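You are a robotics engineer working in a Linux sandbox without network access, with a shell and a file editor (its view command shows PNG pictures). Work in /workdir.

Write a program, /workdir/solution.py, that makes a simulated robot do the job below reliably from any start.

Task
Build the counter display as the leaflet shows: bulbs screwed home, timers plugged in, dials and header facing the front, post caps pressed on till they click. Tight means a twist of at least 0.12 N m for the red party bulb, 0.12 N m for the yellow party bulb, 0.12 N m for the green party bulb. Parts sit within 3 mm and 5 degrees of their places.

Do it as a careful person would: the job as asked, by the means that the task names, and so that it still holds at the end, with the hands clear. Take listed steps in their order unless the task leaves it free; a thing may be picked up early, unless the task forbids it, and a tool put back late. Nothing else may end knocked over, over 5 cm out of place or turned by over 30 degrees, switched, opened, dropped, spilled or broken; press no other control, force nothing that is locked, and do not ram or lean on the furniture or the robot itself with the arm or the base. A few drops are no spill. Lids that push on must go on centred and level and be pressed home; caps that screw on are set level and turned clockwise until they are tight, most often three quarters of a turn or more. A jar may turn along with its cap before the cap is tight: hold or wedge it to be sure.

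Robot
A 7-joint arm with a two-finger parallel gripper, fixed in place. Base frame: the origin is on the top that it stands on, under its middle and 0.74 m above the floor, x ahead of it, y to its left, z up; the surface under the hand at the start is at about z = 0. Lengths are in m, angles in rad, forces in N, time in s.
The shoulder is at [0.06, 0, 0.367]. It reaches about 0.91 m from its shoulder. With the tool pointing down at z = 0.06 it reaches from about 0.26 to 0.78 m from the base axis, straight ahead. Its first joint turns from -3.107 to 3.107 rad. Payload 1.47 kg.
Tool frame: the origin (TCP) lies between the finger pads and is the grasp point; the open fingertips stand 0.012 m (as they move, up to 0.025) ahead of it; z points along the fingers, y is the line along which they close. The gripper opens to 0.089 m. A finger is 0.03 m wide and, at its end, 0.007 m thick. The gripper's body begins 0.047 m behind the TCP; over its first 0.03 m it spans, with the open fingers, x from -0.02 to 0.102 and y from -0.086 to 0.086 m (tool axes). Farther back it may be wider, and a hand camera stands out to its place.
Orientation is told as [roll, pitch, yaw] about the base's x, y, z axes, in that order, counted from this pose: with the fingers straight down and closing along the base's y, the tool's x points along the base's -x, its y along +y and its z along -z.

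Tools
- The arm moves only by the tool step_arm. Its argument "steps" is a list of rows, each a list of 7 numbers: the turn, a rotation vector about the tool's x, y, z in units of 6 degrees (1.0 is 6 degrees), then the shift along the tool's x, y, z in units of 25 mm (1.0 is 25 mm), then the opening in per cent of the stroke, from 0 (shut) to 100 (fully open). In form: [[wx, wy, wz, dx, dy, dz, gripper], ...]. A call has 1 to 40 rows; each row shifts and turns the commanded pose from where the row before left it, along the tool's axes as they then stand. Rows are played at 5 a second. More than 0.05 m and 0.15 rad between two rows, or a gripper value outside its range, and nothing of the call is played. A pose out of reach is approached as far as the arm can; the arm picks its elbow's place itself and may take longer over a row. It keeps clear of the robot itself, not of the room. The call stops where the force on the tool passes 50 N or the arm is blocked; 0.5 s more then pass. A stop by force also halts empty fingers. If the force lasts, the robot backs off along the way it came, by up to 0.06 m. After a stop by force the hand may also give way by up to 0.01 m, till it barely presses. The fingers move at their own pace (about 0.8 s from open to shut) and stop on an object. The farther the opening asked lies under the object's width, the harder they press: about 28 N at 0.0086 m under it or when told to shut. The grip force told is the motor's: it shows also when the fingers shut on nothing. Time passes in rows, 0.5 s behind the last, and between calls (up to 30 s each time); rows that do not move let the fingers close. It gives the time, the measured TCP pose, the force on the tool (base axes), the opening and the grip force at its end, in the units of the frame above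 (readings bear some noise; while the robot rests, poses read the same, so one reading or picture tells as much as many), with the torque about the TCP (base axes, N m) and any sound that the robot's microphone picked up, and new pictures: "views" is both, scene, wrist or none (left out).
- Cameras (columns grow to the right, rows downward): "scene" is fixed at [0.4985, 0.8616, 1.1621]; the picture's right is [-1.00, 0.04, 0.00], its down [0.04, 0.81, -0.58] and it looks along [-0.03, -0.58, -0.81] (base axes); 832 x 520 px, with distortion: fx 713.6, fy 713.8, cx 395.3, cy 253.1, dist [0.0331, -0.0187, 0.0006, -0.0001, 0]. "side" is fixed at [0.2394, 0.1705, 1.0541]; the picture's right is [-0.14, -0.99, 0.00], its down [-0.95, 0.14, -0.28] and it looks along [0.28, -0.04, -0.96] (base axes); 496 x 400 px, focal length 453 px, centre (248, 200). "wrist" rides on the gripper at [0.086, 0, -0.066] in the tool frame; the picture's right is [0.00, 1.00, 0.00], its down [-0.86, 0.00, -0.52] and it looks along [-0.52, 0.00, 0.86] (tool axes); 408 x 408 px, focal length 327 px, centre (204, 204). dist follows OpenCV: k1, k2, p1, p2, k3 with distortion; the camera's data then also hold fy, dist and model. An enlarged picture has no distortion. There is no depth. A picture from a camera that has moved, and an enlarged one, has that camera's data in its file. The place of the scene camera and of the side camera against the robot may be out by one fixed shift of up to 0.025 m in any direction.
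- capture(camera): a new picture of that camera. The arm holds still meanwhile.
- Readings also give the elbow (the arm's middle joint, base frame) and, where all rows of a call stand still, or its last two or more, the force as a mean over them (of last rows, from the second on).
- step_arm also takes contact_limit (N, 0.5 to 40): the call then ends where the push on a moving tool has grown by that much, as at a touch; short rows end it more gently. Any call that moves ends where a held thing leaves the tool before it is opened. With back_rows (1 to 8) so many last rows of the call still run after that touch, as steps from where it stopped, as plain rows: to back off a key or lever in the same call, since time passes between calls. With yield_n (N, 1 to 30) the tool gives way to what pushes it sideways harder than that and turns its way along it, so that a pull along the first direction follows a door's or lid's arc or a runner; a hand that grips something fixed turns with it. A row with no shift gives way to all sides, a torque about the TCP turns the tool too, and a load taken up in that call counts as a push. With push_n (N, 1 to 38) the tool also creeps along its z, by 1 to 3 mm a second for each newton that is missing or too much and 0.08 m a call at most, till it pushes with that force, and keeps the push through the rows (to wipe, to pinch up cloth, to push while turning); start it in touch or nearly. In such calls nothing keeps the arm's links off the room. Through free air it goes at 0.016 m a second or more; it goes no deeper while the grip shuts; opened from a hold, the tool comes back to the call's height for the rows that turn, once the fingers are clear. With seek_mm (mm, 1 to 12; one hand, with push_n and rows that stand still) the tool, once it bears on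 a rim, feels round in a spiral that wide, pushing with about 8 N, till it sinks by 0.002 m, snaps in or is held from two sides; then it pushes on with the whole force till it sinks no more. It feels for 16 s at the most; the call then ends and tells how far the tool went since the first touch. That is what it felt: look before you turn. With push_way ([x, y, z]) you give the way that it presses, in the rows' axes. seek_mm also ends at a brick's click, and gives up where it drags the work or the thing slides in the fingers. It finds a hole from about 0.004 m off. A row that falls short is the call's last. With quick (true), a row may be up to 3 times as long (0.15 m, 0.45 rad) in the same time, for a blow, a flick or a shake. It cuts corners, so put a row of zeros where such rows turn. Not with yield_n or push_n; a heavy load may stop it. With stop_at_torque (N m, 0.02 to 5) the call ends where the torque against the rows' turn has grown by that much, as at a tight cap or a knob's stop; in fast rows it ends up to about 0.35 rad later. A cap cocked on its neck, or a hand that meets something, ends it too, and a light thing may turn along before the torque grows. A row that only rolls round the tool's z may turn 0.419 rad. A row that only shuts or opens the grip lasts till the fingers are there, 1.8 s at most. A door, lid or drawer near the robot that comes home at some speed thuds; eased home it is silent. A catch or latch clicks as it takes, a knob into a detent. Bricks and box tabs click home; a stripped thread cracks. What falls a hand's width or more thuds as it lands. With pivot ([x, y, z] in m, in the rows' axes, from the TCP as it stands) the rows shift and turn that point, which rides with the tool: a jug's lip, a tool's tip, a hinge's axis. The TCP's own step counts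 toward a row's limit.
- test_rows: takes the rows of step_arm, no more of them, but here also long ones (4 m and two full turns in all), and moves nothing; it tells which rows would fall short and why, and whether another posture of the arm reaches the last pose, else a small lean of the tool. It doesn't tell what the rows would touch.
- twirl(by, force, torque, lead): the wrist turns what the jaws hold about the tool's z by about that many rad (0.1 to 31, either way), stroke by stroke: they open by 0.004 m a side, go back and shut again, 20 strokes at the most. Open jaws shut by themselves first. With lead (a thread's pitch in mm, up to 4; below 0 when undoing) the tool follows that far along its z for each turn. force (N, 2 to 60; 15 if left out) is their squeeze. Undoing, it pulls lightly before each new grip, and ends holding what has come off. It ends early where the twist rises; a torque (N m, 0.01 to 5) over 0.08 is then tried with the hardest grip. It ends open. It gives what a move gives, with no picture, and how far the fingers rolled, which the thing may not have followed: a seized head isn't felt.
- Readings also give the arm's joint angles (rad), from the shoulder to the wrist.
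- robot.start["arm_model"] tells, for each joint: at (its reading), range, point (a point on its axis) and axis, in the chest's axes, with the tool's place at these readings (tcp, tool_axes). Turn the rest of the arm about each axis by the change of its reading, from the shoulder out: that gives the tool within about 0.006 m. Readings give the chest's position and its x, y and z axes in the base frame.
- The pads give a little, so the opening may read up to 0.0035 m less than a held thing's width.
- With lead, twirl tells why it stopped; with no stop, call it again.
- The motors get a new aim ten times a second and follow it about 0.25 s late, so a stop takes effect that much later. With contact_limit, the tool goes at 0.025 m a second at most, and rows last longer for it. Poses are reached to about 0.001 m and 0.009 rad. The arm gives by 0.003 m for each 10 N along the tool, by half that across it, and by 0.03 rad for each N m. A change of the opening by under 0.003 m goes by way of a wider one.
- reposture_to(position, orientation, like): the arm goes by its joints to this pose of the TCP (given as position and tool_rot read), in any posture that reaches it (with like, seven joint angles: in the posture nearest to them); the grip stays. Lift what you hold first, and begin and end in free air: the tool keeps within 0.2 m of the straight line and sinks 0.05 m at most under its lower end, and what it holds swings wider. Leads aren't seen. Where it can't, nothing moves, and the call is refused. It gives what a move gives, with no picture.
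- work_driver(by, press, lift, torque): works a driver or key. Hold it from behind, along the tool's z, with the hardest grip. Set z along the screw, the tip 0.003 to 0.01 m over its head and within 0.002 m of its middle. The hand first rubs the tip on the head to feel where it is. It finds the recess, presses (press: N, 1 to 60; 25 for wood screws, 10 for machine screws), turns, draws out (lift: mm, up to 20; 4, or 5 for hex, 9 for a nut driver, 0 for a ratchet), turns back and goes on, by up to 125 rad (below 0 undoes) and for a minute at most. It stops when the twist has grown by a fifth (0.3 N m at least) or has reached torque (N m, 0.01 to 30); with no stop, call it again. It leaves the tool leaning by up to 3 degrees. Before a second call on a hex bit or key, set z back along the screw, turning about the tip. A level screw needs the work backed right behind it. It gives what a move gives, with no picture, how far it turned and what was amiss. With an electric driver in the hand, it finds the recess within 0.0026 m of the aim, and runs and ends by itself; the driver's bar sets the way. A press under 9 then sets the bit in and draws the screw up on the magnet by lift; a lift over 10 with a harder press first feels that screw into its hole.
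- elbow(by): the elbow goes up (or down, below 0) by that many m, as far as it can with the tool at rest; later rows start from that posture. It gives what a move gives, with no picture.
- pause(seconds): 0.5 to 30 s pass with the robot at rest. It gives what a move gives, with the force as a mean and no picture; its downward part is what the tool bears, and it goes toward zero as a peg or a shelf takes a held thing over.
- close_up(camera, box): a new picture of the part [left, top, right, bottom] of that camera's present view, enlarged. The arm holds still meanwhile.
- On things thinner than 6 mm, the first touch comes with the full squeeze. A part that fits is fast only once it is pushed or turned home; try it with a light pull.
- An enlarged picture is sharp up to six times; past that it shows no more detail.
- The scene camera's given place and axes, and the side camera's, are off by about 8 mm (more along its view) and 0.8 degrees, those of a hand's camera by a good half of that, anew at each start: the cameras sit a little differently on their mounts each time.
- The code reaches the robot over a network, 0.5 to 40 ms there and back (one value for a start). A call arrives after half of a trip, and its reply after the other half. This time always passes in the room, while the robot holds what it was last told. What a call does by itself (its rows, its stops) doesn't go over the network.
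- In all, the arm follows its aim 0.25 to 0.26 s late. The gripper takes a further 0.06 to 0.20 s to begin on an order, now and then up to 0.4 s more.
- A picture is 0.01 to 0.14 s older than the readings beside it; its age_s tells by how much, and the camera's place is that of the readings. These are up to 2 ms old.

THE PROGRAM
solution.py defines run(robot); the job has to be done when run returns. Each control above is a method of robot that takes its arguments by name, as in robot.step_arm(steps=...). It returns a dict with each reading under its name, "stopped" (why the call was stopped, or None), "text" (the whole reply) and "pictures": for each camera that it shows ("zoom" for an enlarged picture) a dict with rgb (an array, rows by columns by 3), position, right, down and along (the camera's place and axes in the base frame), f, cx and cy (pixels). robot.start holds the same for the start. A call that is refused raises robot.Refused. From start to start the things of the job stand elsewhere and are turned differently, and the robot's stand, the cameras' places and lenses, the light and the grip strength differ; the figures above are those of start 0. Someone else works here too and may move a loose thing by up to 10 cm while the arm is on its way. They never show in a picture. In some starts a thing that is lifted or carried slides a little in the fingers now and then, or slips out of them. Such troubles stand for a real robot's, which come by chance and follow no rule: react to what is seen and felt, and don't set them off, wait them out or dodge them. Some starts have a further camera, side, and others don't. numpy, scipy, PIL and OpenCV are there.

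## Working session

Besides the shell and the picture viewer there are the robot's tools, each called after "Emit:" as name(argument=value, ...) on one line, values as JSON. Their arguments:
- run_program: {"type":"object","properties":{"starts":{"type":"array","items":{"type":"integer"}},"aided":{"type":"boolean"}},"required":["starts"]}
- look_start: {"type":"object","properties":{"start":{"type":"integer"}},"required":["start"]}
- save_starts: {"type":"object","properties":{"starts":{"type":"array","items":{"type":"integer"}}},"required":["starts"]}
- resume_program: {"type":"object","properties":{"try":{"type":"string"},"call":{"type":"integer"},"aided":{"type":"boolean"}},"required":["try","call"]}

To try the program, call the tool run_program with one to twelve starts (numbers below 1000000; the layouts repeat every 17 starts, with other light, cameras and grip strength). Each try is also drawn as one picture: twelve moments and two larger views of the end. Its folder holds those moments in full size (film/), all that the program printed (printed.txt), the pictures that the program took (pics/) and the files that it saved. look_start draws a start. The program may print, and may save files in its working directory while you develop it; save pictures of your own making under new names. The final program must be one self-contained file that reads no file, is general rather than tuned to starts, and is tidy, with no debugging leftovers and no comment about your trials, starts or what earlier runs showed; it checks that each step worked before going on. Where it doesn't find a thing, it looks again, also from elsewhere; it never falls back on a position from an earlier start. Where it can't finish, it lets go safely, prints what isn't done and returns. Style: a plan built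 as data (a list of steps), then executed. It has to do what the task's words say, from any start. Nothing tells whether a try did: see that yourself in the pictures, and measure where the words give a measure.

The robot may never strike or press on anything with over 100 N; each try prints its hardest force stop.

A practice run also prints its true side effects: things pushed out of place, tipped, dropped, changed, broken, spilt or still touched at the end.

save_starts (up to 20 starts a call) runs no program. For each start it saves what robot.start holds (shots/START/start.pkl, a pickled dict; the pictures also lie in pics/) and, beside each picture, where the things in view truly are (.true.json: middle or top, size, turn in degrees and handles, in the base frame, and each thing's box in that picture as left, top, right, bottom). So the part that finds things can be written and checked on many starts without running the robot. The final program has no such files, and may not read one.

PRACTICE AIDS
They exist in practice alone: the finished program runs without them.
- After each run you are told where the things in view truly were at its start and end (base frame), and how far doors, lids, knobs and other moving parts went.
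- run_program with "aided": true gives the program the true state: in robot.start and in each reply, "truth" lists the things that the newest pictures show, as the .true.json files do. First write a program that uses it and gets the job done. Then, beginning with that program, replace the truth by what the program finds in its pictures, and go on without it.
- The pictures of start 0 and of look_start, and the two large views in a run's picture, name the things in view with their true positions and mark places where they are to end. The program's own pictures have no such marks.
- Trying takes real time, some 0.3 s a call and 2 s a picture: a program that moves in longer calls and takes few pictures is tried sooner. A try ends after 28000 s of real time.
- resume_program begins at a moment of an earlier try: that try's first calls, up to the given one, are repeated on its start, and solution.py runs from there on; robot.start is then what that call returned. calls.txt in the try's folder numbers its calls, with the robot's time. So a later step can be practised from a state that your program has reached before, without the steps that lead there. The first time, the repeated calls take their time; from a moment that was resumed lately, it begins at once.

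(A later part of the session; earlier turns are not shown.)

```bash
cd /workdir && cat dev/src/30_vision.py dev/src/40_kit.py
```

```text
# ---------------------------------------------------------------- fitting shapes to pictures

BRIGHT = np.ones(3) / 3


class View:
    """A picture, its camera, and the blocks that may stand between the camera and what it looks at."""

    def __init__(self, picture, mount=np.eye(4), balance=1.0):
        self.rgb = (picture['rgb'] * balance).astype(np.float32)
        self.size = np.array(self.rgb.shape[1::-1])
        self.given = camera_pose(picture)
        self.pose = self.given @ mount
        self.focal = np.array([picture['f'], picture.get('fy', picture['f'])])
        self.centre = np.array([picture['cx'], picture['cy']]) - 0.5
        self.bend = np.array(picture.get('dist', (0.0, 0.0)))[:2]
        self.screens = []

    def pixels(self, points):
        """Where points given in the camera's frame show."""
        flat = points[..., :2] / np.maximum(points[..., 2:], 1e-3)
        r2 = np.minimum((flat * flat).sum(-1, keepdims=True), 1)
        return self.centre + self.focal * flat * (1 + self.bend[0] * r2 + self.bend[1] * r2 * r2)

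    def project(self, points):
        return self.pixels(apply(inv(self.pose), points))

    def ray(self, pixel):
        flat = (np.asarray(pixel) - self.centre) / self.focal
        r2 = flat @ flat
        return self.pose[:3, :3] @ unit(np.r_[flat / (1 + self.bend[0] * r2 + self.bend[1] * r2 * r2), 1])

    def on_level(self, pixel, height):
        eye, ray = self.pose[:3, 3], self.ray(pixel)
        return eye + ray * (height - eye[2]) / min(ray[2], -1e-3)

    def inside(self, pixels, border=1):
        return ((pixels >= border) & (pixels <= self.size - 1 - border)).all(-1)

    def colours(self, pixels):
        flat = pixels.reshape(len(pixels), -1, 2).astype(np.float32)
        found = cv2.remap(self.rgb, flat, None, cv2.INTER_LINEAR, borderMode=cv2.BORDER_REPLICATE)
        return found.reshape(*pixels.shape[:-1], 3)

    def look_up(self, image, points):
        """Values of a one-channel image at points of the base frame; 0 outside the picture."""
        pixels = self.project(points)
        column, row = np.moveaxis(np.clip(np.rint(pixels), 0, self.size - 1).astype(int), -1, 0)
        return image[row, column] * self.inside(pixels)

    def sees(self, points):
        return self.inside(self.project(points), 3) & ~screened(self.pose[:3, 3], points, self.screens)

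    def box_around(self, points, border=6):
        """A box for close_up that holds the points."""
        pixels = self.project(points)
        low, high = pixels.min(0) - border, pixels.max(0) + border
        half = np.minimum(self.size * max(((high - low) / self.size).max(), 1 / 6), self.size) / 2
        middle = np.clip((low + high) / 2, half, self.size - half)
        return np.rint(np.r_[middle - half, middle + half]).astype(int).tolist()


def screened(eye, points, blocks):
    """Which of the points are hidden from the eye by a block."""
    hidden = np.zeros(len(points), bool)
    for B, half, rounding in blocks:
        origin, ways = apply(inv(B), eye), (points - eye) @ B[:3, :3]
        ways = np.where(np.abs(ways) < 1e-9, 1e-9, ways)
        near, far = np.sort([(-half - rounding - origin) / ways, (half + rounding - origin) / ways], axis=0)
        hidden |= np.maximum(near.max(1), 0) < np.minimum(far.min(1), 1 - 0.002 / norm(ways, axis=1))
    return hidden


# An edge is a row of 13 numbers: a point, the edge's direction there, a direction that leads out of the shape, the
# mix of red, green and blue that is stronger inside than outside, and 1 if that mix may just as well be weaker.

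def edges(points, along, outward, mix, either=0):
    count = len(points)
    return np.hstack([np.broadcast_to(part, (count, width))
                      for part, width in ((points, 3), (along, 3), (outward, 3), (mix, 3), (either, 1))])


def line(a, b, outward, mix, count, trim=0.12, either=0):
    a, b = np.array(a, float), np.array(b, float)
    return edges(a + np.linspace(trim, 1 - trim, count)[:, None] * (b - a), unit(b - a), outward, mix, either)


def ring(centre, radius, mix, count, normal=Z, either=0):
    first = unit(np.cross(normal, X if abs(normal[0]) < 0.9 else Y))
    angles = np.arange(count)[:, None] * 2 * np.pi / count
    outward = np.cos(angles) * first + np.sin(angles) * np.cross(normal, first)
    return edges(np.add(centre, radius * outward), np.cross(normal, outward), outward, mix, either)


def frame(centre, half_x, half_y, mix, count, trim=0.15):
    """The four sides of a level rectangle."""
    return np.vstack([line(np.add(centre, out - along), np.add(centre, out + along), unit(out), mix, count, trim)
                      for out, along in ((half_x * X, half_y * Y), (-half_x * X, half_y * Y),
                                         (half_y * Y, half_x * X), (-half_y * Y, half_x * X))])


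def skyline(rim, eye):
    """Those edges of a top face whose side wall is turned away from the eye."""
    return rim[((rim[:, :3] - eye) * rim[:, 6:9]).sum(1) > -0.01]


def near_side(rim, eye):
    return rim[(unit(eye - rim[:, :3]) * rim[:, 6:9]).sum(1) > 0.1]


def ball_outline(centre, radius, eye, mix, count):
    way, distance = unit(eye - centre), norm(eye - centre)
    return ring(centre + way * radius ** 2 / distance, radius * np.sqrt(1 - (radius / distance) ** 2), mix, count, way)


def box_outline(centre, half, eye, mix, spacing, rounding=0.0, either=0):
    """The silhouette of a box; `half` includes the rounding."""
    found, axes, half = [], np.eye(3), np.array(half, float)
    for i, j, k in ((0, 1, 2), (1, 2, 0), (2, 0, 1)):
        for a, b in itertools.product((-1, 1), repeat=2):
            corner = np.add(centre, a * (half[j] - rounding) * axes[j] + b * (half[k] - rounding) * axes[k])
            way = eye - corner
            if (a * way[j] > rounding) != (b * way[k] > rounding):
                outward = unit(np.cross(axes[i], way))
                outward *= np.sign(outward @ (a * axes[j] + b * axes[k]))
                middle, reach = corner + rounding * outward, (half[i] - rounding) * axes[i]
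                count = int(np.clip(2 * half[i] / spacing, 2, 24))
                found.append(line(middle - reach, middle + reach, outward, mix, count, max(0.3 / count, 0.04), either))
    return np.vstack(found)


def edge_pixels(view, shape, T):
    """Pixels of the edges of a shape that stands at T in the camera's frame, and their outward normals."""
    at = view.pixels(apply(T, shape[:, :3]))
    along = view.pixels(apply(T, shape[:, :3] + 1e-4 * shape[:, 3:6])) - at
    outward = view.pixels(apply(T, shape[:, :3] + 1e-4 * shape[:, 6:9])) - at
    normals = unit(along[:, ::-1] * (1, -1))
    return at, normals * np.sign((normals * outward).sum(1))[:, None]


def contrasts(view, shape, at, normals, reach):
    """How strong an edge of the right kind is at each offset along the normals."""
    step = max(0.5, reach / 16)
    count = int(np.ceil(reach / step)) + 4
    offsets = np.arange(-count, count + 1) * step
    spots = at[:, None, None] + offsets[:, None, None] * normals[:, None, None] \
        + np.array([-1.2, 0, 1.2])[:, None] * (normals[:, ::-1] * (1, -1))[:, None, None]
    colours = view.colours(spots).mean(2)
    slope = -gaussian_filter1d(np.einsum('nkc,nc->nk', colours, shape[:, 9:12]), 1.6, axis=1, order=1) / step
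    slope = np.where(shape[:, 12:] > 0, np.abs(slope), slope) * view.inside(spots[:, :, 1])
    level = 12 + colours.mean((1, 2))[:, None]
    return offsets[3:-3], (slope * max(1, step) / level)[:, 3:-3]


def best_shift(view, shape, at, normals, reach, steps=14):
    """The shift of the whole outline, in pixels, that lays it best on the picture's edges, and how well."""
    step = max(1.0, reach / steps)
    span = np.arange(-reach, reach + step / 2, step)
    shifts = np.stack(np.meshgrid(span, span), -1).reshape(-1, 2)
    spots, across = at[:, None] + shifts, (1.0 + step / 2) * normals[:, None]
    inner, outer = view.colours(spots - across), view.colours(spots + across)
    step_down = np.einsum('nkc,nc->nk', inner - outer, shape[:, 9:12]) / (12 + (inner + outer).mean(-1) / 2)
    step_down = np.where(shape[:, 12:] > 0, np.abs(step_down), step_down) * view.inside(spots)
    scores = np.clip(step_down, -0.1, 0.25).mean(0)
    return shifts[scores.argmax()], scores.max()


def match_edges(view, outline, T, reach, slide=0.0):
    """Visible edge points of a shape at T in the camera's frame, their matches in the picture, and which are good."""
    shape = outline(inv(T)[:3, 3])
    shape = shape[view.sees(apply(view.pose @ T, shape[:, :3]))]
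    if len(shape) < 4:
        return np.zeros((0, 3)), np.zeros((0, 2)), np.zeros((0, 2)), np.zeros(0, bool)
    at, normals = edge_pixels(view, shape, T)
    scale = view.focal[0] / np.median(apply(T, shape[:, :3])[:, 2])
    if slide:
        at = at + best_shift(view, shape, at, normals, slide * scale)[0]
    offsets, strength = contrasts(view, shape, at, normals, max(1.5, reach * scale))
    peaks = (strength[:, 1:-1] >= strength[:, :-2]) & (strength[:, 1:-1] >= strength[:, 2:])
    best = (strength[:, 1:-1] * peaks * (1 - 0.5 * (offsets[1:-1] / offsets[-1]) ** 2)).argmax(1)
    rows = np.arange(len(best))
    before, top, after = (strength[rows, best + i] for i in range(3))
    fraction = np.clip(0.5 * (before - after) / np.minimum(before - 2 * top + after, -1e-9), -0.5, 0.5)
    offset = offsets[best + 1] + fraction * (offsets[1] - offsets[0])
    return shape[:, :3], at + offset[:, None] * normals, normals, peaks[rows, best] & (top > 0.015)


@dataclass
class Fit:
    values: np.ndarray
    spread: np.ndarray
    support: float
    count: int

    @property
    def merit(self):
        return self.count * self.support


def fit(terms, spread, reaches, slide=0.0):
    """Parameters, starting from zero with the given spread, that lay outlines on pictures.

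    A term is a view, an outline, and a function from the parameters to the shape's pose in that camera's frame.
    """
    spread = np.array(spread, float)
    values, tweak = np.zeros(len(spread)), np.eye(len(spread)) * 1e-6
    for turn, reach in enumerate(reaches):
        matches = [match_edges(view, outline, place(values), reach, slide if turn == 0 else 0)
                   for view, outline, place in terms]
        good = np.concatenate([match[3] for match in matches])
        metres = np.concatenate([apply(place(values), match[0])[:, 2] / view.focal[0]
                                 for (view, _, place), match in zip(terms, matches)])
        noise = np.hypot(0.3, 6e-5 / metres)

        def misses(trial):
            return np.concatenate([((view.pixels(apply(place(trial), points)) - found) * normals).sum(1)
                                   for (view, _, place), (points, found, normals, _) in zip(terms, matches)])

        miss = misses(values)
        slopes = np.array([misses(values + change) - miss for change in tweak]).T * 1e6
        step = np.zeros(len(spread))
        for softness in ((8, 3, 1, 1) if turn == 0 and slide else (2, 1, 1, 1)):
            weights = good / noise ** 2 / (1 + ((miss + slopes @ step) / softness / (noise + 0.2 * reach / metres)) ** 2)
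            normal = (slopes.T * weights) @ slopes + np.diag(spread ** -2)
            step = -np.linalg.solve(normal, (slopes.T * weights) @ miss + values / spread ** 2)
        values = values + step
    close = good & (np.abs(miss + slopes @ step) < 3 * noise)
    return Fit(values, np.sqrt(np.diag(inv(normal))), close.mean() if len(close) else 0.0, int(close.sum()))


def nudge(values):
    return pose(values[:3], values[3:6])


def fit_pose(views, outline, guess, shift, turn, reaches, slide=0.0):
    """The pose near the guess that fits the views; `shift` and `turn` are its spreads along the guess's own axes."""
    terms = [(view, outline, lambda values, seen=inv(view.pose) @ guess: seen @ nudge(values)) for view in views]
    result = fit(terms, np.r_[np.broadcast_to(shift, 3), np.broadcast_to(turn, 3)], reaches, slide)
    return guess @ nudge(result.values), result


def ramp(values, low, high):
    return np.clip((values - low) / (high - low), 0, 1)


# ---------------------------------------------------------------- the plinth and the kit board, in the kit frame

BOARD_TOP, PLINTH_TOP = 0.009, 0.035
LAMPS = [np.array((x, 0.005, 0.0635)) for x in (-0.072, 0, 0.072)]
OUTLETS = [np.array((x, -0.022, 0.057)) for x in (-0.148, 0.148)]
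SLOTS = [np.array((x, -0.066, 0.0442)) for x in (-0.072, 0, 0.072)]
SLEEVES = [np.array((x, 0.066, 0.070)) for x in (-0.12, 0.12)]


def standing(top, half_x, half_y, foot=0.0):
    return block((top[0], top[1], (top[2] + foot) / 2), (half_x, half_y, (top[2] - foot) / 2))


FITTINGS = ([standing(top, 0.013, 0.013) for top in LAMPS] + [standing(top, 0.03, 0.03) for top in OUTLETS]
            + [standing(top, 0.0286, 0.0051) for top in SLOTS] + [standing(top, 0.0123, 0.0123) for top in SLEEVES])
PLINTH = FITTINGS + [standing((0, 0, PLINTH_TOP), 0.18, 0.085)]
BOARD = ([standing((0, 0.07, BOARD_TOP), 0.43, 0.165)]
         + [standing((0.245, y, 0.031), 0.013, 0.013) for y in (-0.02, 0.07, 0.16)]
         + [standing((0.36, y + dy, 0.031), 0.024, 0.004) for y in (0.015, 0.145) for dy in (-0.03, 0.03)]
         + [standing((-0.325, y, 0.031), 0.013, 0.013) for y in (0.03, 0.13)])
BACKDROP = [(pose((0, 0.335, 0.125), -32 * DEG * X), np.array((0.215, 0.012, 0.17)), 0.0),
            block((0, 0.66, 0.5), (2, 0.2, 0.6))]

PLINTH_RIMS = np.vstack(
    [frame(top, 0.03, 0.03, BRIGHT, 8) for top in OUTLETS]
    + [frame(top, 0.0286, 0.0051, BRIGHT, 5, 0.25) for top in SLOTS]
    + [frame(top, 0.0123, 0.0123, BRIGHT, 5, 0.25) for top in SLEEVES]
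    + [ring(top, 0.015, BRIGHT, 24) for top in LAMPS]
    + [ring((*top[:2], 0.040), 0.022, BRIGHT, 20) for top in LAMPS]
    + [frame((0, 0, PLINTH_TOP - 0.0005), 0.18, 0.085, -BRIGHT, 10, 0.05)])
PLINTH_HOLES = np.vstack([ring(top, 0.00745, -BRIGHT, 16) for top in LAMPS]
                         + [ring(top + x * X, 0.0029, -BRIGHT, 10) for top in OUTLETS for x in (-0.0095, 0.0095)])


def plinth_outline(eye):
    shape = np.vstack([skyline(PLINTH_RIMS, eye), PLINTH_HOLES])
    return shape[~screened(eye, shape[:, :3] + 0.001 * Z, FITTINGS)]


WHITE_SPOTS = np.array([top + (x, y, 0) for top in OUTLETS for x in (-0.02, 0.02) for y in (-0.02, 0, 0.02)]
                       + [top + (x, 0, -0.008) for top in LAMPS for x in (-0.01, 0.01)]
                       + [top - 0.012 * Z for top in SLEEVES for _ in range(2)])
BLUE_SPOTS = np.array([(x, y, PLINTH_TOP) for x, y in itertools.chain(
    itertools.product((-0.09, -0.045, 0, 0.045, 0.09), (-0.042, 0.05, 0.074)),
    itertools.product((-0.166, 0.166), (-0.072, 0.04, 0.072)))])
BOARD_SPOTS = np.array([(x, y, 0.02) for x, y in itertools.chain(
    itertools.product((-0.15, -0.075, 0, 0.075, 0.15), (-0.11, 0.11)),
    itertools.product((-0.205, 0.205), (-0.06, 0, 0.06)))])


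def plinth_guesses(view, count=4):
    """The likeliest poses of the kit, judged by the plinth's blue top and white fittings."""
    rgb = cv2.GaussianBlur(view.rgb, (0, 0), max(1.0, 0.003 * view.focal[0] / view.pose[2, 3]))
    blue = ramp((rgb[..., 2] - rgb[..., :2].max(-1)) / (rgb[..., 2] + 10), 0.06, 0.2)
    light = np.log(rgb.min(-1) + 5)
    white = ramp(light, *np.percentile(light, (35, 97)))
    span = np.arange(-0.9, 0.9, 0.008)
    places = np.stack(np.meshgrid(span, span, [0.0]), -1).reshape(-1, 3)
    around = np.array([(x, y, PLINTH_TOP) for x in (-0.05, 0, 0.05) for y in (-0.05, 0, 0.05)])
    blueness = view.look_up(blue, places[:, None] + around).mean(1)
    places = places[np.argsort(-blueness)[:min(1500, max(1, (blueness > 0.25).sum()))]]
    angles, scores = np.arange(0, 360, 4) * DEG, []
    for angle in angles:
        def mean(image, spots):
            return view.look_up(image, places[:, None] + apply(spin(Z, angle), spots)).mean(1)
        scores.append(mean(blue - 0.5 * white, BLUE_SPOTS) + mean(white - blue, WHITE_SPOTS) - mean(blue, BOARD_SPOTS))
    scores, guesses = np.array(scores), []
    for _ in range(count):
        i, j = np.unravel_index(scores.argmax(), scores.shape)
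        guesses.append(pose(places[j], angles[i] * Z))
        scores[np.ix_(np.abs(wrap(angles - angles[i])) < 0.3, norm(places - places[j], axis=1) < 0.04)] = -9
    return guesses


def find_plinth(view):
    """The kit's pose as one view shows it, or None."""
    fits = [fit_pose([view], plinth_outline, guess, (0.02, 0.02, 0.01), (0.01, 0.01, 0.1),
                     (0.007, 0.005, 0.003, 0.002, 0.001), slide=0.012) for guess in plinth_guesses(view)]
    found, result = max(fits, key=lambda pair: pair[1].count)
    if result.support < 0.35 or result.count < 80:
        return None
    level = view.on_level(view.project(apply(found, 0.05 * Z)), 0.05)
    return pose((*level[:2], 0), np.arctan2(found[1, 0], found[0, 0]) * Z)


def calibrate(views, kit, mount, kit_spread, mount_spread, slide):
    """Refines the kit's pose and a camera's mount together, from pictures of the plinth."""
    terms = [(view, plinth_outline, lambda values, given=view.given:
              inv(given @ mount @ nudge(values[6:])) @ kit @ nudge(values)) for view in views]
    result = fit(terms, np.r_[kit_spread, mount_spread], (0.004, 0.003, 0.002, 0.001, 0.0006, 0.0006), slide)
    return kit @ nudge(result.values), mount @ nudge(result.values[6:]), result


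def white_balance(view, kit):
    """Gains that turn the outlets' tops a neutral white."""
    spots = apply(kit, WHITE_SPOTS[:12])
    white = np.median(view.colours(view.project(spots[view.sees(spots)])), axis=0)
    return white.mean() / white
```

```bash
cd /workdir && cat dev/src/50_parts.py dev/src/60_cell.py
```

```text
# ---------------------------------------------------------------- the parts; each has its origin in the middle of its foot

@dataclass(frozen=True)
class Colour:
    """A hue with its tolerance, in degrees, and a mix of channels that sets it off from grey and from wood."""
    hue: float
    leeway: float
    mix: tuple

    def paint(self, rgb):
        hue, saturation, value = np.moveaxis(cv2.cvtColor(rgb, cv2.COLOR_RGB2HSV), -1, 0)
        miss = np.abs((hue - self.hue + 180) % 360 - 180)
        return ramp(miss, self.leeway, self.leeway / 2) * ramp(saturation, 0.3, 0.5) * ramp(value, 12, 25)


RED, ORANGE = Colour(357, 14, (1, -1.4, 0.4)), Colour(18, 11, (1, -1.4, 0.4))
YELLOW, GREEN = Colour(48, 12, (-0.3, 1, -0.7)), Colour(138, 40, (-1.3, 1.5, -0.2))
BLUE = Colour(205, 16, (-1, 0, 1))


@dataclass
class Grip:
    """The tool's pose in the part's frame, the width between the pads, and the opening to come with.

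    With a roll the hand comes that much aslant, and the part falls in line with the pads once it is lifted.
    """
    tool: np.ndarray
    width: float
    opening: float
    cost: float
    roll: float = 0.0

    def on(self, part):
        return part.pose @ self.tool @ spin(X, self.roll)


def turns(count):
    return [spin(Z, 2 * np.pi * i / count) for i in range(count)]


def both_ways(*degrees):
    return np.unique(np.outer((-DEG, DEG), degrees))


def by_tips(at, side, width, lean=0.0):
    """The tool's pose that puts the fingertips' lowest point level with `at`, and their middle over it."""
    return hand_pose(np.add(at, 0.015 * abs(np.sin(lean)) * Z), side, lean) @ pose(-tip_reach(width) * Z)


class Kind:
    """What the parts of one kind share.

    blocks, balls: the part as an obstacle and as a load.
    alike: the turns that leave it the same; lookalike: those that leave only its silhouette the same.
    rests: its poses on a level surface.
    anchor: the point at which `marks` peaks.
    play: how far it may tilt about its own axes, and how freely turn, where it stands.
    zooms: how many enlarged pictures it takes to see how it lies in the hand.
    depth, push: how far it goes into its seat, and the force that takes it there.
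    """
    alike = lookalike = turns(1)
    play = (0.02, 0.02, 0.2)
    zooms = 1
    rests = [np.eye(4)]
    blur = 0.008
    push = 5

    def __init__(self, colour=None):
        self.colour = colour

    def marks(self, rgb, scale):
        return cv2.GaussianBlur(self.colour.paint(rgb), (0, 0), self.blur * scale)

    def faces_right(self, view, T):
        return True


class Bulb(Kind):
    anchor, RADIUS = 0.0563 * Z, 0.0222
    blocks = [block(anchor, (0, 0, 0), RADIUS), block((0, 0, 0.02), (0, 0, 0.012), 0.008)]
    balls = np.array([(*anchor, RADIUS), (0, 0, 0.007, 0.007), (0, 0, 0.024, 0.01)])
    alike = turns(12)
    play = (0.04, 0.04, 1e-6)
    depth, SCREWED = 0.0115, 0.0202

    def outline(self, eye):
        across = unit(np.cross(Z, eye))
        stem = np.vstack([line(0.0069 * side + 0.005 * Z, 0.0069 * side + 0.021 * Z, side, BRIGHT, 8, either=1)
                          for side in (across, -across)]
                         + [near_side(ring(0.0035 * Z, 0.0065, BRIGHT, 24, either=1), eye),
                            near_side(ring(0.023 * Z, 0.008, BRIGHT, 24), eye)])
        aside = norm(np.cross(unit(stem[:, :3] - eye), self.anchor - eye), axis=1)
        return np.vstack([ball_outline(self.anchor, self.RADIUS, eye, self.colour.mix, 48),
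                          stem[aside > self.RADIUS + 0.001]])

    def grips(self):
        return [Grip(hand_pose(self.anchor, side, lean) @ pose(-0.003 * Z), 0.045, 0.060, 2 * abs(lean))
                for side in np.arange(12) * 30 * DEG for lean in both_ways(0, 15)]


class Timer(Kind):
    anchor, BOTTOM, TOP = np.array((0, -0.018, 0.0555)), 0.019, 0.0512
    blocks = [block((0, 0, 0.0375), (0.022, 0.040, 0.0145), 0.004)]
    balls = np.array(grid((-0.009, 0.009), (-0.027, -0.009, 0.009, 0.027), (0.037,), 0.018)
                     + grid((-0.0095, 0.0095), (0,), (0.003, 0.011), 0.003))
    rests = [pose(0.003 * Z)]
    play = (0.2, 0.2, 0.2)
    zooms = 0
    depth, push = 0.019, 20
    BUTTON, PRESS = np.array((0, 0.013, TOP)), 38

    def marks(self, rgb, scale):
        """High on a dark disc of the dial's size that has something bright beside it."""
        light = np.log(rgb.mean(-1) + 10)
        inner, outer = (cv2.GaussianBlur(light, (0, 0), width * scale) for width in (0.011, 0.024))
        return outer - inner

    def outline(self, eye):
        body = box_outline((0, 0, 0.035), (0.0259, 0.0439, 0.0163), eye, BRIGHT, 0.007, 0.006, either=1)
        return np.vstack([body, skyline(ring(self.anchor, 0.022, -BRIGHT, 40), eye),
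                          near_side(ring((*self.anchor[:2], self.TOP), 0.022, -BRIGHT, 40), eye)]
                         + [ring((x, 0.023, self.TOP), 0.0025, -BRIGHT, 8) for x in (-0.0096, 0.0096)])

    def grips(self):
        return [Grip(by_tips((0, y, self.BOTTOM + 0.005), side, 0.052, lean), 0.052, 0.066, abs(lean) + 15 * abs(y))
                for side in both_ways(90) for y in (0, -0.012, 0.012, -0.024, 0.024) for lean in both_ways(0, 15, 30)]


class Ticket(Kind):
    anchor = 0.018 * Z
    blocks = [block(anchor, (0.025, 0.0015, 0.018))]
    balls = np.array(grid(np.linspace(-0.022, 0.022, 7), (0,), (0.003, 0.018, 0.033), 0.003))
    blur = 0.014
    play = (0.05, 0.01, 0.05)
    depth = 0.0092

    def outline(self, eye):
        return box_outline(self.anchor, (0.0249, 0.0014, 0.0179), eye, self.colour.mix, 0.003)

    def grips(self):
        return [Grip(by_tips(0.017 * Z, side, 0.003, lean), 0.003, 0.014, abs(lean))
                for side in (0, np.pi) for lean in both_ways(0, 12, 24, 32, 40)]


class Post(Kind):
    LENGTH = 0.177
    anchor = LENGTH / 2 * Z
    blocks = [block(anchor, (0.008, 0.008, LENGTH / 2))]
    balls = np.array(grid((0,), (0,), np.linspace(0.009, LENGTH - 0.009, 12), 0.01))
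    lookalike = turns(4)
    play = (0.01, 0.01, 0.03)
    depth = 0.035

    def marks(self, rgb, scale):
        return np.zeros(rgb.shape[:2], np.float32)

    def outline(self, eye):
        top = self.LENGTH * Z
        shape = [box_outline(self.anchor, (0.008, 0.008, self.LENGTH / 2), eye, BRIGHT, 0.006, either=1),
                 line(top - 0.008 * (X + Y), top - 0.008 * (X - Y), -X, BRIGHT, 6, either=1),
                 line(top - 0.004 * Y, top + 0.004 * Y, X, BRIGHT, 6)]
        for side in (-Y, Y):
            shape += [line(top + 0.008 * (side - X), top + 0.008 * (side + X), side, BRIGHT, 6, either=1),
                      line(top + 0.005 * side, top + 0.005 * side + 0.008 * X, -side, BRIGHT, 4, 0.2)]
            if eye[0] > 0.02:
                lip = 0.008 * X + 0.002 * side
                shape.append(line(lip + 0.04 * Z, lip + 0.165 * Z, side, -BRIGHT, 12))
        return np.vstack(shape)

    def grips(self):
        return [Grip(hand_pose((0, 0, self.LENGTH - 0.012), side, lean), 0.016, 0.036, abs(lean) + 0.2 * abs(np.sin(side)))
                for side in np.arange(4) * 90 * DEG for lean in both_ways(0, 12, 24)]


class Header(Kind):
    HALF, HEIGHT = 0.119, 0.130
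    anchor = HEIGHT / 2 * Z
    blocks = [block(anchor, (HALF, 0.0015, HEIGHT / 2))]
    balls = np.array(grid(np.linspace(-0.114, 0.114, 13), (0,), np.linspace(0.005, 0.125, 6), 0.005))
    lookalike = turns(2)
    blur = 0.04
    play = (0.02, 0.002, 0.02)
    zooms = 2
    depth, push = 0.142, 8

    def outline(self, eye):
        printed = eye[1] < -0.02
        sides = box_outline(self.anchor, (self.HALF, 0.0015, self.HEIGHT / 2), eye,
                            self.colour.mix if printed else BRIGHT, 0.008, either=not printed)
        top = [line((-self.HALF, y, self.HEIGHT), (self.HALF, y, self.HEIGHT), np.sign(y) * Y, BRIGHT,
                    20 if abs(eye[1]) > 0.02 else 160, 0.02, either=1) for y in (-0.0015, 0.0015)]
        return np.vstack([sides[sides[:, 2] < self.HEIGHT - 0.001], *top])

    def faces_right(self, view, T):
        """Whether the face in view is blue just where the printed one should be."""
        side = apply(inv(T), view.pose[:3, 3])[1]
        spots = apply(T, self.balls[self.balls[:, 2] > 0.04, :3])
        spots = spots[view.sees(spots)]
        if abs(side) < 0.04 or len(spots) < 10:
            return True
        return (view.look_up(self.colour.paint(view.rgb), spots).mean() > 0.25) == (side < 0)

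    def grips(self):
        return [Grip(hand_pose((x, 0, self.HEIGHT - 0.008), side, lean), 0.003, 0.026,
                     abs(lean) + 12 * abs(roll) + 50 * abs(x), roll)
                for side in (0, np.pi) for x in (0, -0.015, 0.015) for lean in both_ways(0, 15, 30, 42)
                for roll in both_ways(0, 3, 6, 9)]


class Cap(Kind):
    anchor = 0.009 * Z
    blocks = [block(anchor, (0.0115, 0.0115, 0.009))]
    balls = np.array(grid((-0.004, 0.004), (-0.004, 0.004), (0.009,), 0.009))
    alike = turns(4)
    depth, push = 0.009, 12
    BUTTON, PRESS = 0.018 * Z, 20

    def outline(self, eye):
        return box_outline(self.anchor, (0.0113, 0.0113, 0.0092), eye, self.colour.mix, 0.0025, 0.0012)

    def grips(self):
        return [Grip(by_tips(0.004 * Z, side, 0.023, lean), 0.023, 0.040, 2 * abs(lean))
                for side in np.arange(4) * 90 * DEG for lean in both_ways(0, 12, 24)]


@dataclass(eq=False)
class Part:
    """A part, and where it is believed to be in the base frame."""
    kind: Kind
    pose: np.ndarray
    fitted: bool = False


# ---------------------------------------------------------------- finding postures and ways between them

@dataclass
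class Exit:
    """Straight moves that lead from a pose into the open, and the posture there."""
    path: list
    q: np.ndarray
    length: float


class Cell:
    """The arm among the things around it."""

    def __init__(self, arm):
        self.arm, self.chain = arm, arm.chain
        self.kit = self.board = None
        self.parts = []
        self.held = self.hold = None

    def carry(self, part, hold):
        """Notes which part is in the hand, if any, and its pose in the tool frame."""
        self.held, self.hold = part, hold
        self.arm.load = NO_LOAD if part is None else np.c_[apply(hold, part.kind.balls[:, :3]), part.kind.balls[:, 3]]

    def blocks(self, *without):
        found = STAND + [block((0, 0, -0.1), (2, 2, 0.1))]
        if self.kit is not None:
            found += moved(self.kit, PLINTH) + moved(self.board, BOARD + BACKDROP)
        for part in self.parts:
            if part is not self.held and part not in without:
                found += moved(part.pose, part.kind.blocks)
        return found

    def rate(self, paths, balls, blocks, margin=0.0):
        """What each short path of tool poses (n, m, 4, 4) costs; infinite if it is out of reach or not free."""
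        costs = np.full(len(paths), np.inf)
        gaps = np.min([room(paths[:, i], balls, blocks) for i in range(paths.shape[1])], axis=0)
        free = np.flatnonzero(gaps > margin)
        if len(free):
            q, reached, cost = None, True, 0
            for i in range(paths.shape[1]):
                q, there = self.chain.solve(paths[free, i], q)
                reached &= there & (clearance(*self.chain.body(q, NO_LOAD), blocks) > 0.02)
                cost = np.maximum(cost, self.chain.awkwardness(q))
            cost += 0.03 * np.abs(q - self.arm.q).sum(1) + 1.5 * ramp(gaps[free], margin + 0.008, margin)
            costs[free] = np.where(reached, cost, np.inf)
        return costs

    def open_to(self, opening):
        """Sets the opening of the empty hand, first drawing it back if the fingers would meet something."""
        arm = self.arm
        if abs(opening - arm.opening) > 0.001:
            balls = np.vstack([finger_balls(gap) for gap in np.linspace(arm.gap, opening, 5)])
            for _ in range(3):
                if room(arm.tool[None], balls, self.blocks())[0] < 0.005:
                    arm.glide(arm.tool @ pose(-0.025 * Z))
            arm.set_opening(opening)

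    def exits(self, T, q, balls, blocks):
        """Ways up from a pose, and from there in or out, that end in a posture fit to sweep the joints from."""
        outward = unit((T[:3, 3] - self.chain.shoulder) * (1, 1, 0))
        least = min(room(T[None], balls, blocks)[0] - 0.002, 0.008)
        found = []
        for first in (Z, -T[:3, 2]):
            for up, out in itertools.product((0, 0.05, 0.1, 0.17, 0.25), (0, 0.06, -0.06, 0.14, -0.14, -0.28)):
                above = pose(up * first) @ T
                path = [above] * bool(up) + [pose(out * outward) @ above] * bool(out)
                if room(along([T] + path), balls, blocks).min() > least:
                    found.append(Exit(path, q, up + abs(out)))
        corners = np.array([(way.path or [T])[0] for way in found])
        stops, turned = self.chain.solve(corners, np.tile(q, (len(found), 1)))
        stops, reached = self.chain.solve(np.array([(way.path or [T])[-1] for way in found]), stops)
        easy = turned & reached & (stops[:, 3] < self.chain.high[3] - 0.06)
        return [Exit(way.path, stop, way.length) for way, stop, ok in zip(found, stops, easy) if ok]

    def is_free(self, a, b, balls, blocks):
        """Whether a sweep of the joints keeps its distance, which at its ends may be less."""
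        centres, radii = self.chain.body(sweep(a, b), balls)
        gaps = clearance(centres, radii, blocks)
        ends = [gaps[end] + 0.15 * norm(centres - centres[end], axis=2).max(1) for end in (0, -1)]
        return min(gaps[0], gaps[-1]) > 0.004 and (gaps >= np.minimum(np.minimum(*ends) - 0.002, 0.025)).all()

    def legs(self, a, b):
        """Splits a sweep of the joints until the tool keeps near the straight line in each piece."""
        places = self.chain.forward(sweep(a, b))[0][:, :3, 3]
        stray = norm(places - np.linspace(places[0], places[-1], len(places)), axis=1).max()
        if stray < 0.16 and places[:, 2].min() > min(places[0, 2], places[-1, 2]) - 0.03:
            return [b]
        return self.legs(a, (a + b) / 2) + self.legs((a + b) / 2, b)

    def travel(self, goal):
        """Brings the tool to a pose: straight into the open, a sweep of the joints, and straight in again."""
        arm, balls, blocks = self.arm, self.arm.balls(), self.blocks()
        q, reached = self.chain.solve(goal[None])
        entries = self.exits(goal, q[0], balls, blocks) if reached[0] else []
        for _ in range(3):
            pairs = sorted(itertools.product(self.exits(arm.tool, arm.q, balls, blocks), entries),
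                           key=lambda pair: sum(way.length + 0.1 * bool(way.path) for way in pair))
            out, entry = next(((out, entry) for out, entry in pairs[:600]
                               if self.is_free(out.q, entry.q, balls, blocks)), (None, None))
            if out is None:
                break
            if out.path:
                arm.glide(*out.path)
                if not self.is_free(arm.q, entry.q, balls, blocks):
                    continue
            for leg in self.legs(arm.q, entry.q):
                arm.reposture(leg)
            if entry.path:
                arm.glide(*entry.path[-2::-1], goal)
            return
        raise Trouble('there is no free way')


def room(poses, balls, blocks):
    return clearance(carried(poses, balls), balls[:, 3], blocks)


def along(corners):
    """Poses at short intervals on straight moves that keep the tool's orientation."""
    places = [np.linspace(a[:3, 3], b[:3, 3], int(apart(a, b)[0] / 0.012) + 2) for a, b in zip(corners, corners[1:])]
    places = np.vstack([corners[0][:3, 3]] + places)
    poses = np.tile(corners[0], (len(places), 1, 1))
    poses[:, :3, 3] = places
    return poses


def sweep(a, b):
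    return np.linspace(a, b, int(np.abs(b - a).max() / 0.04) + 6)
```

```bash
cd /workdir && cat dev/src/70_eyes.py
```

```text
# ---------------------------------------------------------------- looking with the hand camera

def is_sound(result):
    return result.support > 0.5 and result.count >= 20


def settle(view, kind, guess, slide):
    """The pose of a part that stands near the guess, and the fit."""
    about = guess @ pose(kind.anchor)
    found, result = fit_pose([view], lambda eye: shifted(kind.outline(eye + kind.anchor), -kind.anchor), about,
                             (0.01, 0.01, 0.004), kind.play, (0.003, 0.002, 0.0012, 0.0007, 0.0005), slide)
    return found @ pose(-kind.anchor), result


def shifted(shape, by):
    return shape + np.r_[by, np.zeros(10)]


def recognise(view, kind, guess, slide):
    """Like settle, but it also tries the part turned round, and gives None if the part is not there."""
    best, least = None, 0
    for turn in kind.lookalike:
        found, result = settle(view, kind, guess @ turn, slide)
        if is_sound(result) and result.merit > least and kind.faces_right(view, found):
            best, least = (found, result), 1.15 * result.merit
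    return best


def likeness(view, kind, T, reach):
    """A quick measure of how well the part shows near T."""
    shape = kind.outline(apply(inv(T), view.pose[:3, 3]))[::2]
    shape = shape[view.sees(apply(T, shape[:, :3]))]
    if len(shape) < 10:
        return -1
    return best_shift(view, shape, *edge_pixels(view, shape, inv(view.pose) @ T), reach, 5)[1]


def sightings(view, kind, wanted):
    """Poses at which parts of this kind show, the clearest first.  `wanted` tells which places count."""
    scale = view.focal[0] / norm(view.on_level(view.centre, 0.04) - view.pose[:3, 3])
    marks = kind.marks(view.rgb, scale)
    size = 2 * int(0.012 * scale) + 1
    peaks = np.argwhere((marks == cv2.dilate(marks, np.ones((size, size)))) & (marks > 0.03))[:, ::-1]
    peaks = [pixel for pixel in sorted(peaks, key=lambda pixel: -marks[pixel[1], pixel[0]])
             if wanted(view.on_level(pixel, BOARD_TOP + kind.anchor[2]))]
    found = []
    for pixel in peaks[:6]:
        guesses = []
        for rest in kind.rests:
            count = len(kind.alike) if tilt_of(rest) < 0.01 else 1
            for turn in turns(24)[:1 if count > 4 else 24 // count]:
                T = raised(turn @ rest, BOARD_TOP)
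                anchor = apply(T, kind.anchor)
                guesses.append(pose(view.on_level(pixel, anchor[2]) - anchor) @ T)
        guesses.sort(key=lambda T: -likeness(view, kind, T, 0.008 * scale))
        fits = [settle(view, kind, T, 0.008) for T in guesses[:3]]
        T, result = max(fits, key=lambda pair: pair[1].merit)
        if is_sound(result) and kind.faces_right(view, T) and wanted(apply(T, kind.anchor)):
            found.append((T, result))
    return sorted(found, key=lambda pair: -pair[1].support)


class Eyes:
    """Finds the kit and its parts, and sees how a part lies in the hand."""

    def __init__(self, cell):
        self.cell, self.arm = cell, cell.arm
        self.mount, self.balance = np.eye(4), 1.0

    def view(self, box=None):
        view = View(self.arm.picture(box), self.mount, self.balance)
        view.fingers = moved(self.arm.tool, finger_blocks(self.arm.gap))
        if self.cell.held:
            self.cell.held.pose = self.arm.tool @ self.cell.hold
        return view

    def focus(self, view, part=None):
        """Sets what may hide a part, or else the plinth, in this view."""
        cell = self.cell
        view.screens = view.fingers + [piece for other in cell.parts if other is not part
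                                       for piece in moved(other.pose, other.kind.blocks)]
        if part:
            view.screens += moved(cell.kit, PLINTH) + moved(cell.board, BOARD[1:])
        return view

    def look_at(self, point, distance, side=None, slant=20 * DEG, part=None, margin=0.015):
        """A view of a point, if it can be had from the azimuth `side` and that far off the vertical."""
        cell = self.cell
        aim = apply(CAMERA_IN_TOOL, distance * unit(np.array((0, -0.08, 1))))
        ways = np.array(list(itertools.product(np.arange(12) * 30 * DEG, np.array((-20, -5, 10, 25)) * DEG)))
        poses = np.array([hand_pose(point, *way) @ pose(-aim) for way in ways])
        blocks = cell.blocks()
        costs = cell.rate(poses[:, None], self.arm.balls(), blocks, margin) + 2 * np.abs(27 * DEG - ways[:, 1] - slant)
        if side is not None:
            costs += np.abs(wrap(ways[:, 0] - side))
        if part:
            spots = apply(part.pose, part.kind.balls[:, :3])
            costs += [3 * screened(eye, spots, cell.blocks(part)).mean() for eye in (poses @ CAMERA_IN_TOOL)[:, :3, 3]]
        for i in np.argsort(costs)[:4]:
            if np.isfinite(costs[i]):
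                try:
                    cell.travel(poses[i])
                    return self.view()
                except Lost:
                    raise
                except Trouble:
                    continue
        raise Trouble('there is no place to look from')

    def glance(self):
        """The kit's rough pose from the fixed cameras; the arm makes way for them if it has to."""
        arm = self.arm
        cameras = [name for name in ('scene', 'side') if name in arm.robot.start['pictures']]
        for swing in (0, 0.9, -0.9, 0.01):
            if swing:
                self.cell.travel(hand_pose((0.06 + 0.33 * np.cos(swing), 0.33 * np.sin(swing), 0.42), swing))
            for name in cameras + ['wrist']:
                kit = find_plinth(View(arm.robot.capture(camera=name)['pictures'][name]))
                if kit is not None:
                    yield kit

    def survey(self, homes):
        """Finds the kit, measures the hand camera's mount on the plinth, and looks where the parts are."""
        cell = self.cell
        for kit in self.glance():
            self.lay_out(kit, homes)
            first = self.look_at(apply(kit, 0.05 * Z), 0.38, slant=10 * DEG, margin=0.06)
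            kit = find_plinth(first)
            if kit is not None:
                break
        else:
            raise Trouble('the plinth is not to be seen')
        self.lay_out(kit, homes)
        self.balance = white_balance(first, kit)
        views, heading = [first], np.arctan2(kit[1, 0], kit[0, 0])
        for at, distance, side, slant in (((0.27, 0.07, 0.05), 0.34, 180, 15), ((0.13, 0, 0.06), 0.17, 90, 30),
                                          ((0, -0.01, 0.06), 0.19, 200, 30), ((-0.13, 0, 0.06), 0.17, 0, 30),
                                          ((-0.27, 0.07, 0.08), 0.36, 0, 20)):
            views.append(self.look_at(apply(cell.kit, at), distance, heading + side * DEG, slant * DEG, margin=0.03))
            self.align(views)
        if self.align(views).support < 0.5:
            raise Trouble('the pictures of the plinth do not agree')
        self.lay_out(cell.kit, homes)
        for part in cell.parts:
            self.spot(part, views[1] if apply(inv(cell.kit), part.pose[:3, 3])[0] > 0 else views[-1])

    def lay_out(self, kit, homes):
        self.cell.kit = self.cell.board = kit
        self.cell.parts = [Part(kind, kit @ home) for kind, home in homes]

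    def align(self, views):
        """Refines the kit's pose and the camera's mount on all views so far."""
        for view in views:
            self.focus(view)
        self.cell.kit, self.mount, result = calibrate(
            views, self.cell.kit, self.mount, (0.01, 0.01, 1e-5, 1e-5, 1e-5, 0.03), (0.005,) * 3 + (0.012,) * 3, 0.012)
        for view in views:
            view.pose = view.given @ self.mount
        return result

    def check_plinth(self, view):
        """Follows the plinth if it has shifted."""
        kit, result = fit_pose([self.focus(view)], plinth_outline, self.cell.kit, (0.002, 0.002, 1e-6),
                               (1e-6, 1e-6, 0.003), (0.003, 0.0015, 0.0008, 0.0005))
        if result.support > 0.5 and result.count > 40:
            self.cell.kit = kit

    def spot(self, part, view):
        """Looks for a part in a view, first where it was; True if it is there."""
        kind, cell = part.kind, self.cell
        twins = [apply(other.pose, kind.anchor) for other in cell.parts if other.kind is kind and other is not part]

        def wanted(point):
            x, y, _ = apply(inv(cell.board), point)
            return abs(x) < 0.6 and -0.3 < y < 0.25 and all(norm((point - twin)[:2]) > 0.02 for twin in twins)

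        self.focus(view, part)
        found = recognise(view, kind, part.pose, 0.008)
        if not found or found[1].support < 0.7:
            others = sightings(view, kind, wanted)
            found = max(others + [found] * bool(found), default=None,
                        key=lambda pair: pair[1].support - apart(pair[0], part.pose)[0])
        if found:
            part.pose = found[0]
        return bool(found)

    def search(self, part):
        """Looks for a part from round where it was, and then all over the board."""
        cell = self.cell
        cell.open_to(STROKE)
        last = (*apply(part.pose, part.kind.anchor)[:2], 0.04)
        stations = [apply(cell.board, (x, y, 0.03)) for y in (0.06, -0.15) for x in (-0.3, 0, 0.3)]
        stations.sort(key=lambda point: norm(point - last))
        for i, point in enumerate([last] * 2 + stations * 2):
            try:
                view = self.look_at(np.array(point), 0.24 if i < 2 else 0.34, side=2.2 * i, slant=15 * DEG)
            except Trouble:
                continue
            if self.spot(part, view):
                return
        raise Trouble('it is nowhere to be seen')

    def check_hold(self):
        """Measures how the part lies between the pads, where it can slide and turn.  Gives the plain view."""
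        cell, part = self.cell, self.cell.held
        kind, view = part.kind, self.focus(self.view(), part)
        free = (0.003, 0.0002, 0.003, 0.04 if isinstance(kind, Bulb) else 0.001, 0.05, 0.001)

        def measure(views, hold, reaches, slide=0.0):
            seen = inv(CAMERA_IN_TOOL @ self.mount)
            result = fit([(each, kind.outline, lambda values: seen @ nudge(values) @ hold) for each in views],
                         free, reaches, slide)
            return nudge(result.values) @ hold, result

        hold, result = measure([view], cell.hold, (0.0012, 0.0012, 0.0007))
        if result.support < 0.7:
            trials = [measure([view], spin(Y, angle) @ cell.hold, (0.002, 0.0012, 0.0007), 0.008)
                      for angle in both_ways(0, 4, 8, 13, 19, 26)]
            hold, result = max(trials + [(hold, result)] * is_sound(result), key=lambda pair: pair[1].merit)
        if not is_sound(result):
            return view
        points = apply(self.arm.tool @ hold, kind.outline(apply(inv(hold), CAMERA_IN_TOOL[:3, 3]))[:, :3])
        points = points[view.sees(points)]
        rows = view.project(points)[:, 1]
        ends = (points[rows < rows.min() + 60], points[rows > rows.max() - 60])[:kind.zooms]
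        views = [view] + [self.focus(self.view(view.box_around(end, 12)), part) for end in ends]
        cell.carry(part, measure(views, hold, (0.001, 0.0006, 0.0004))[0])
        return view
```

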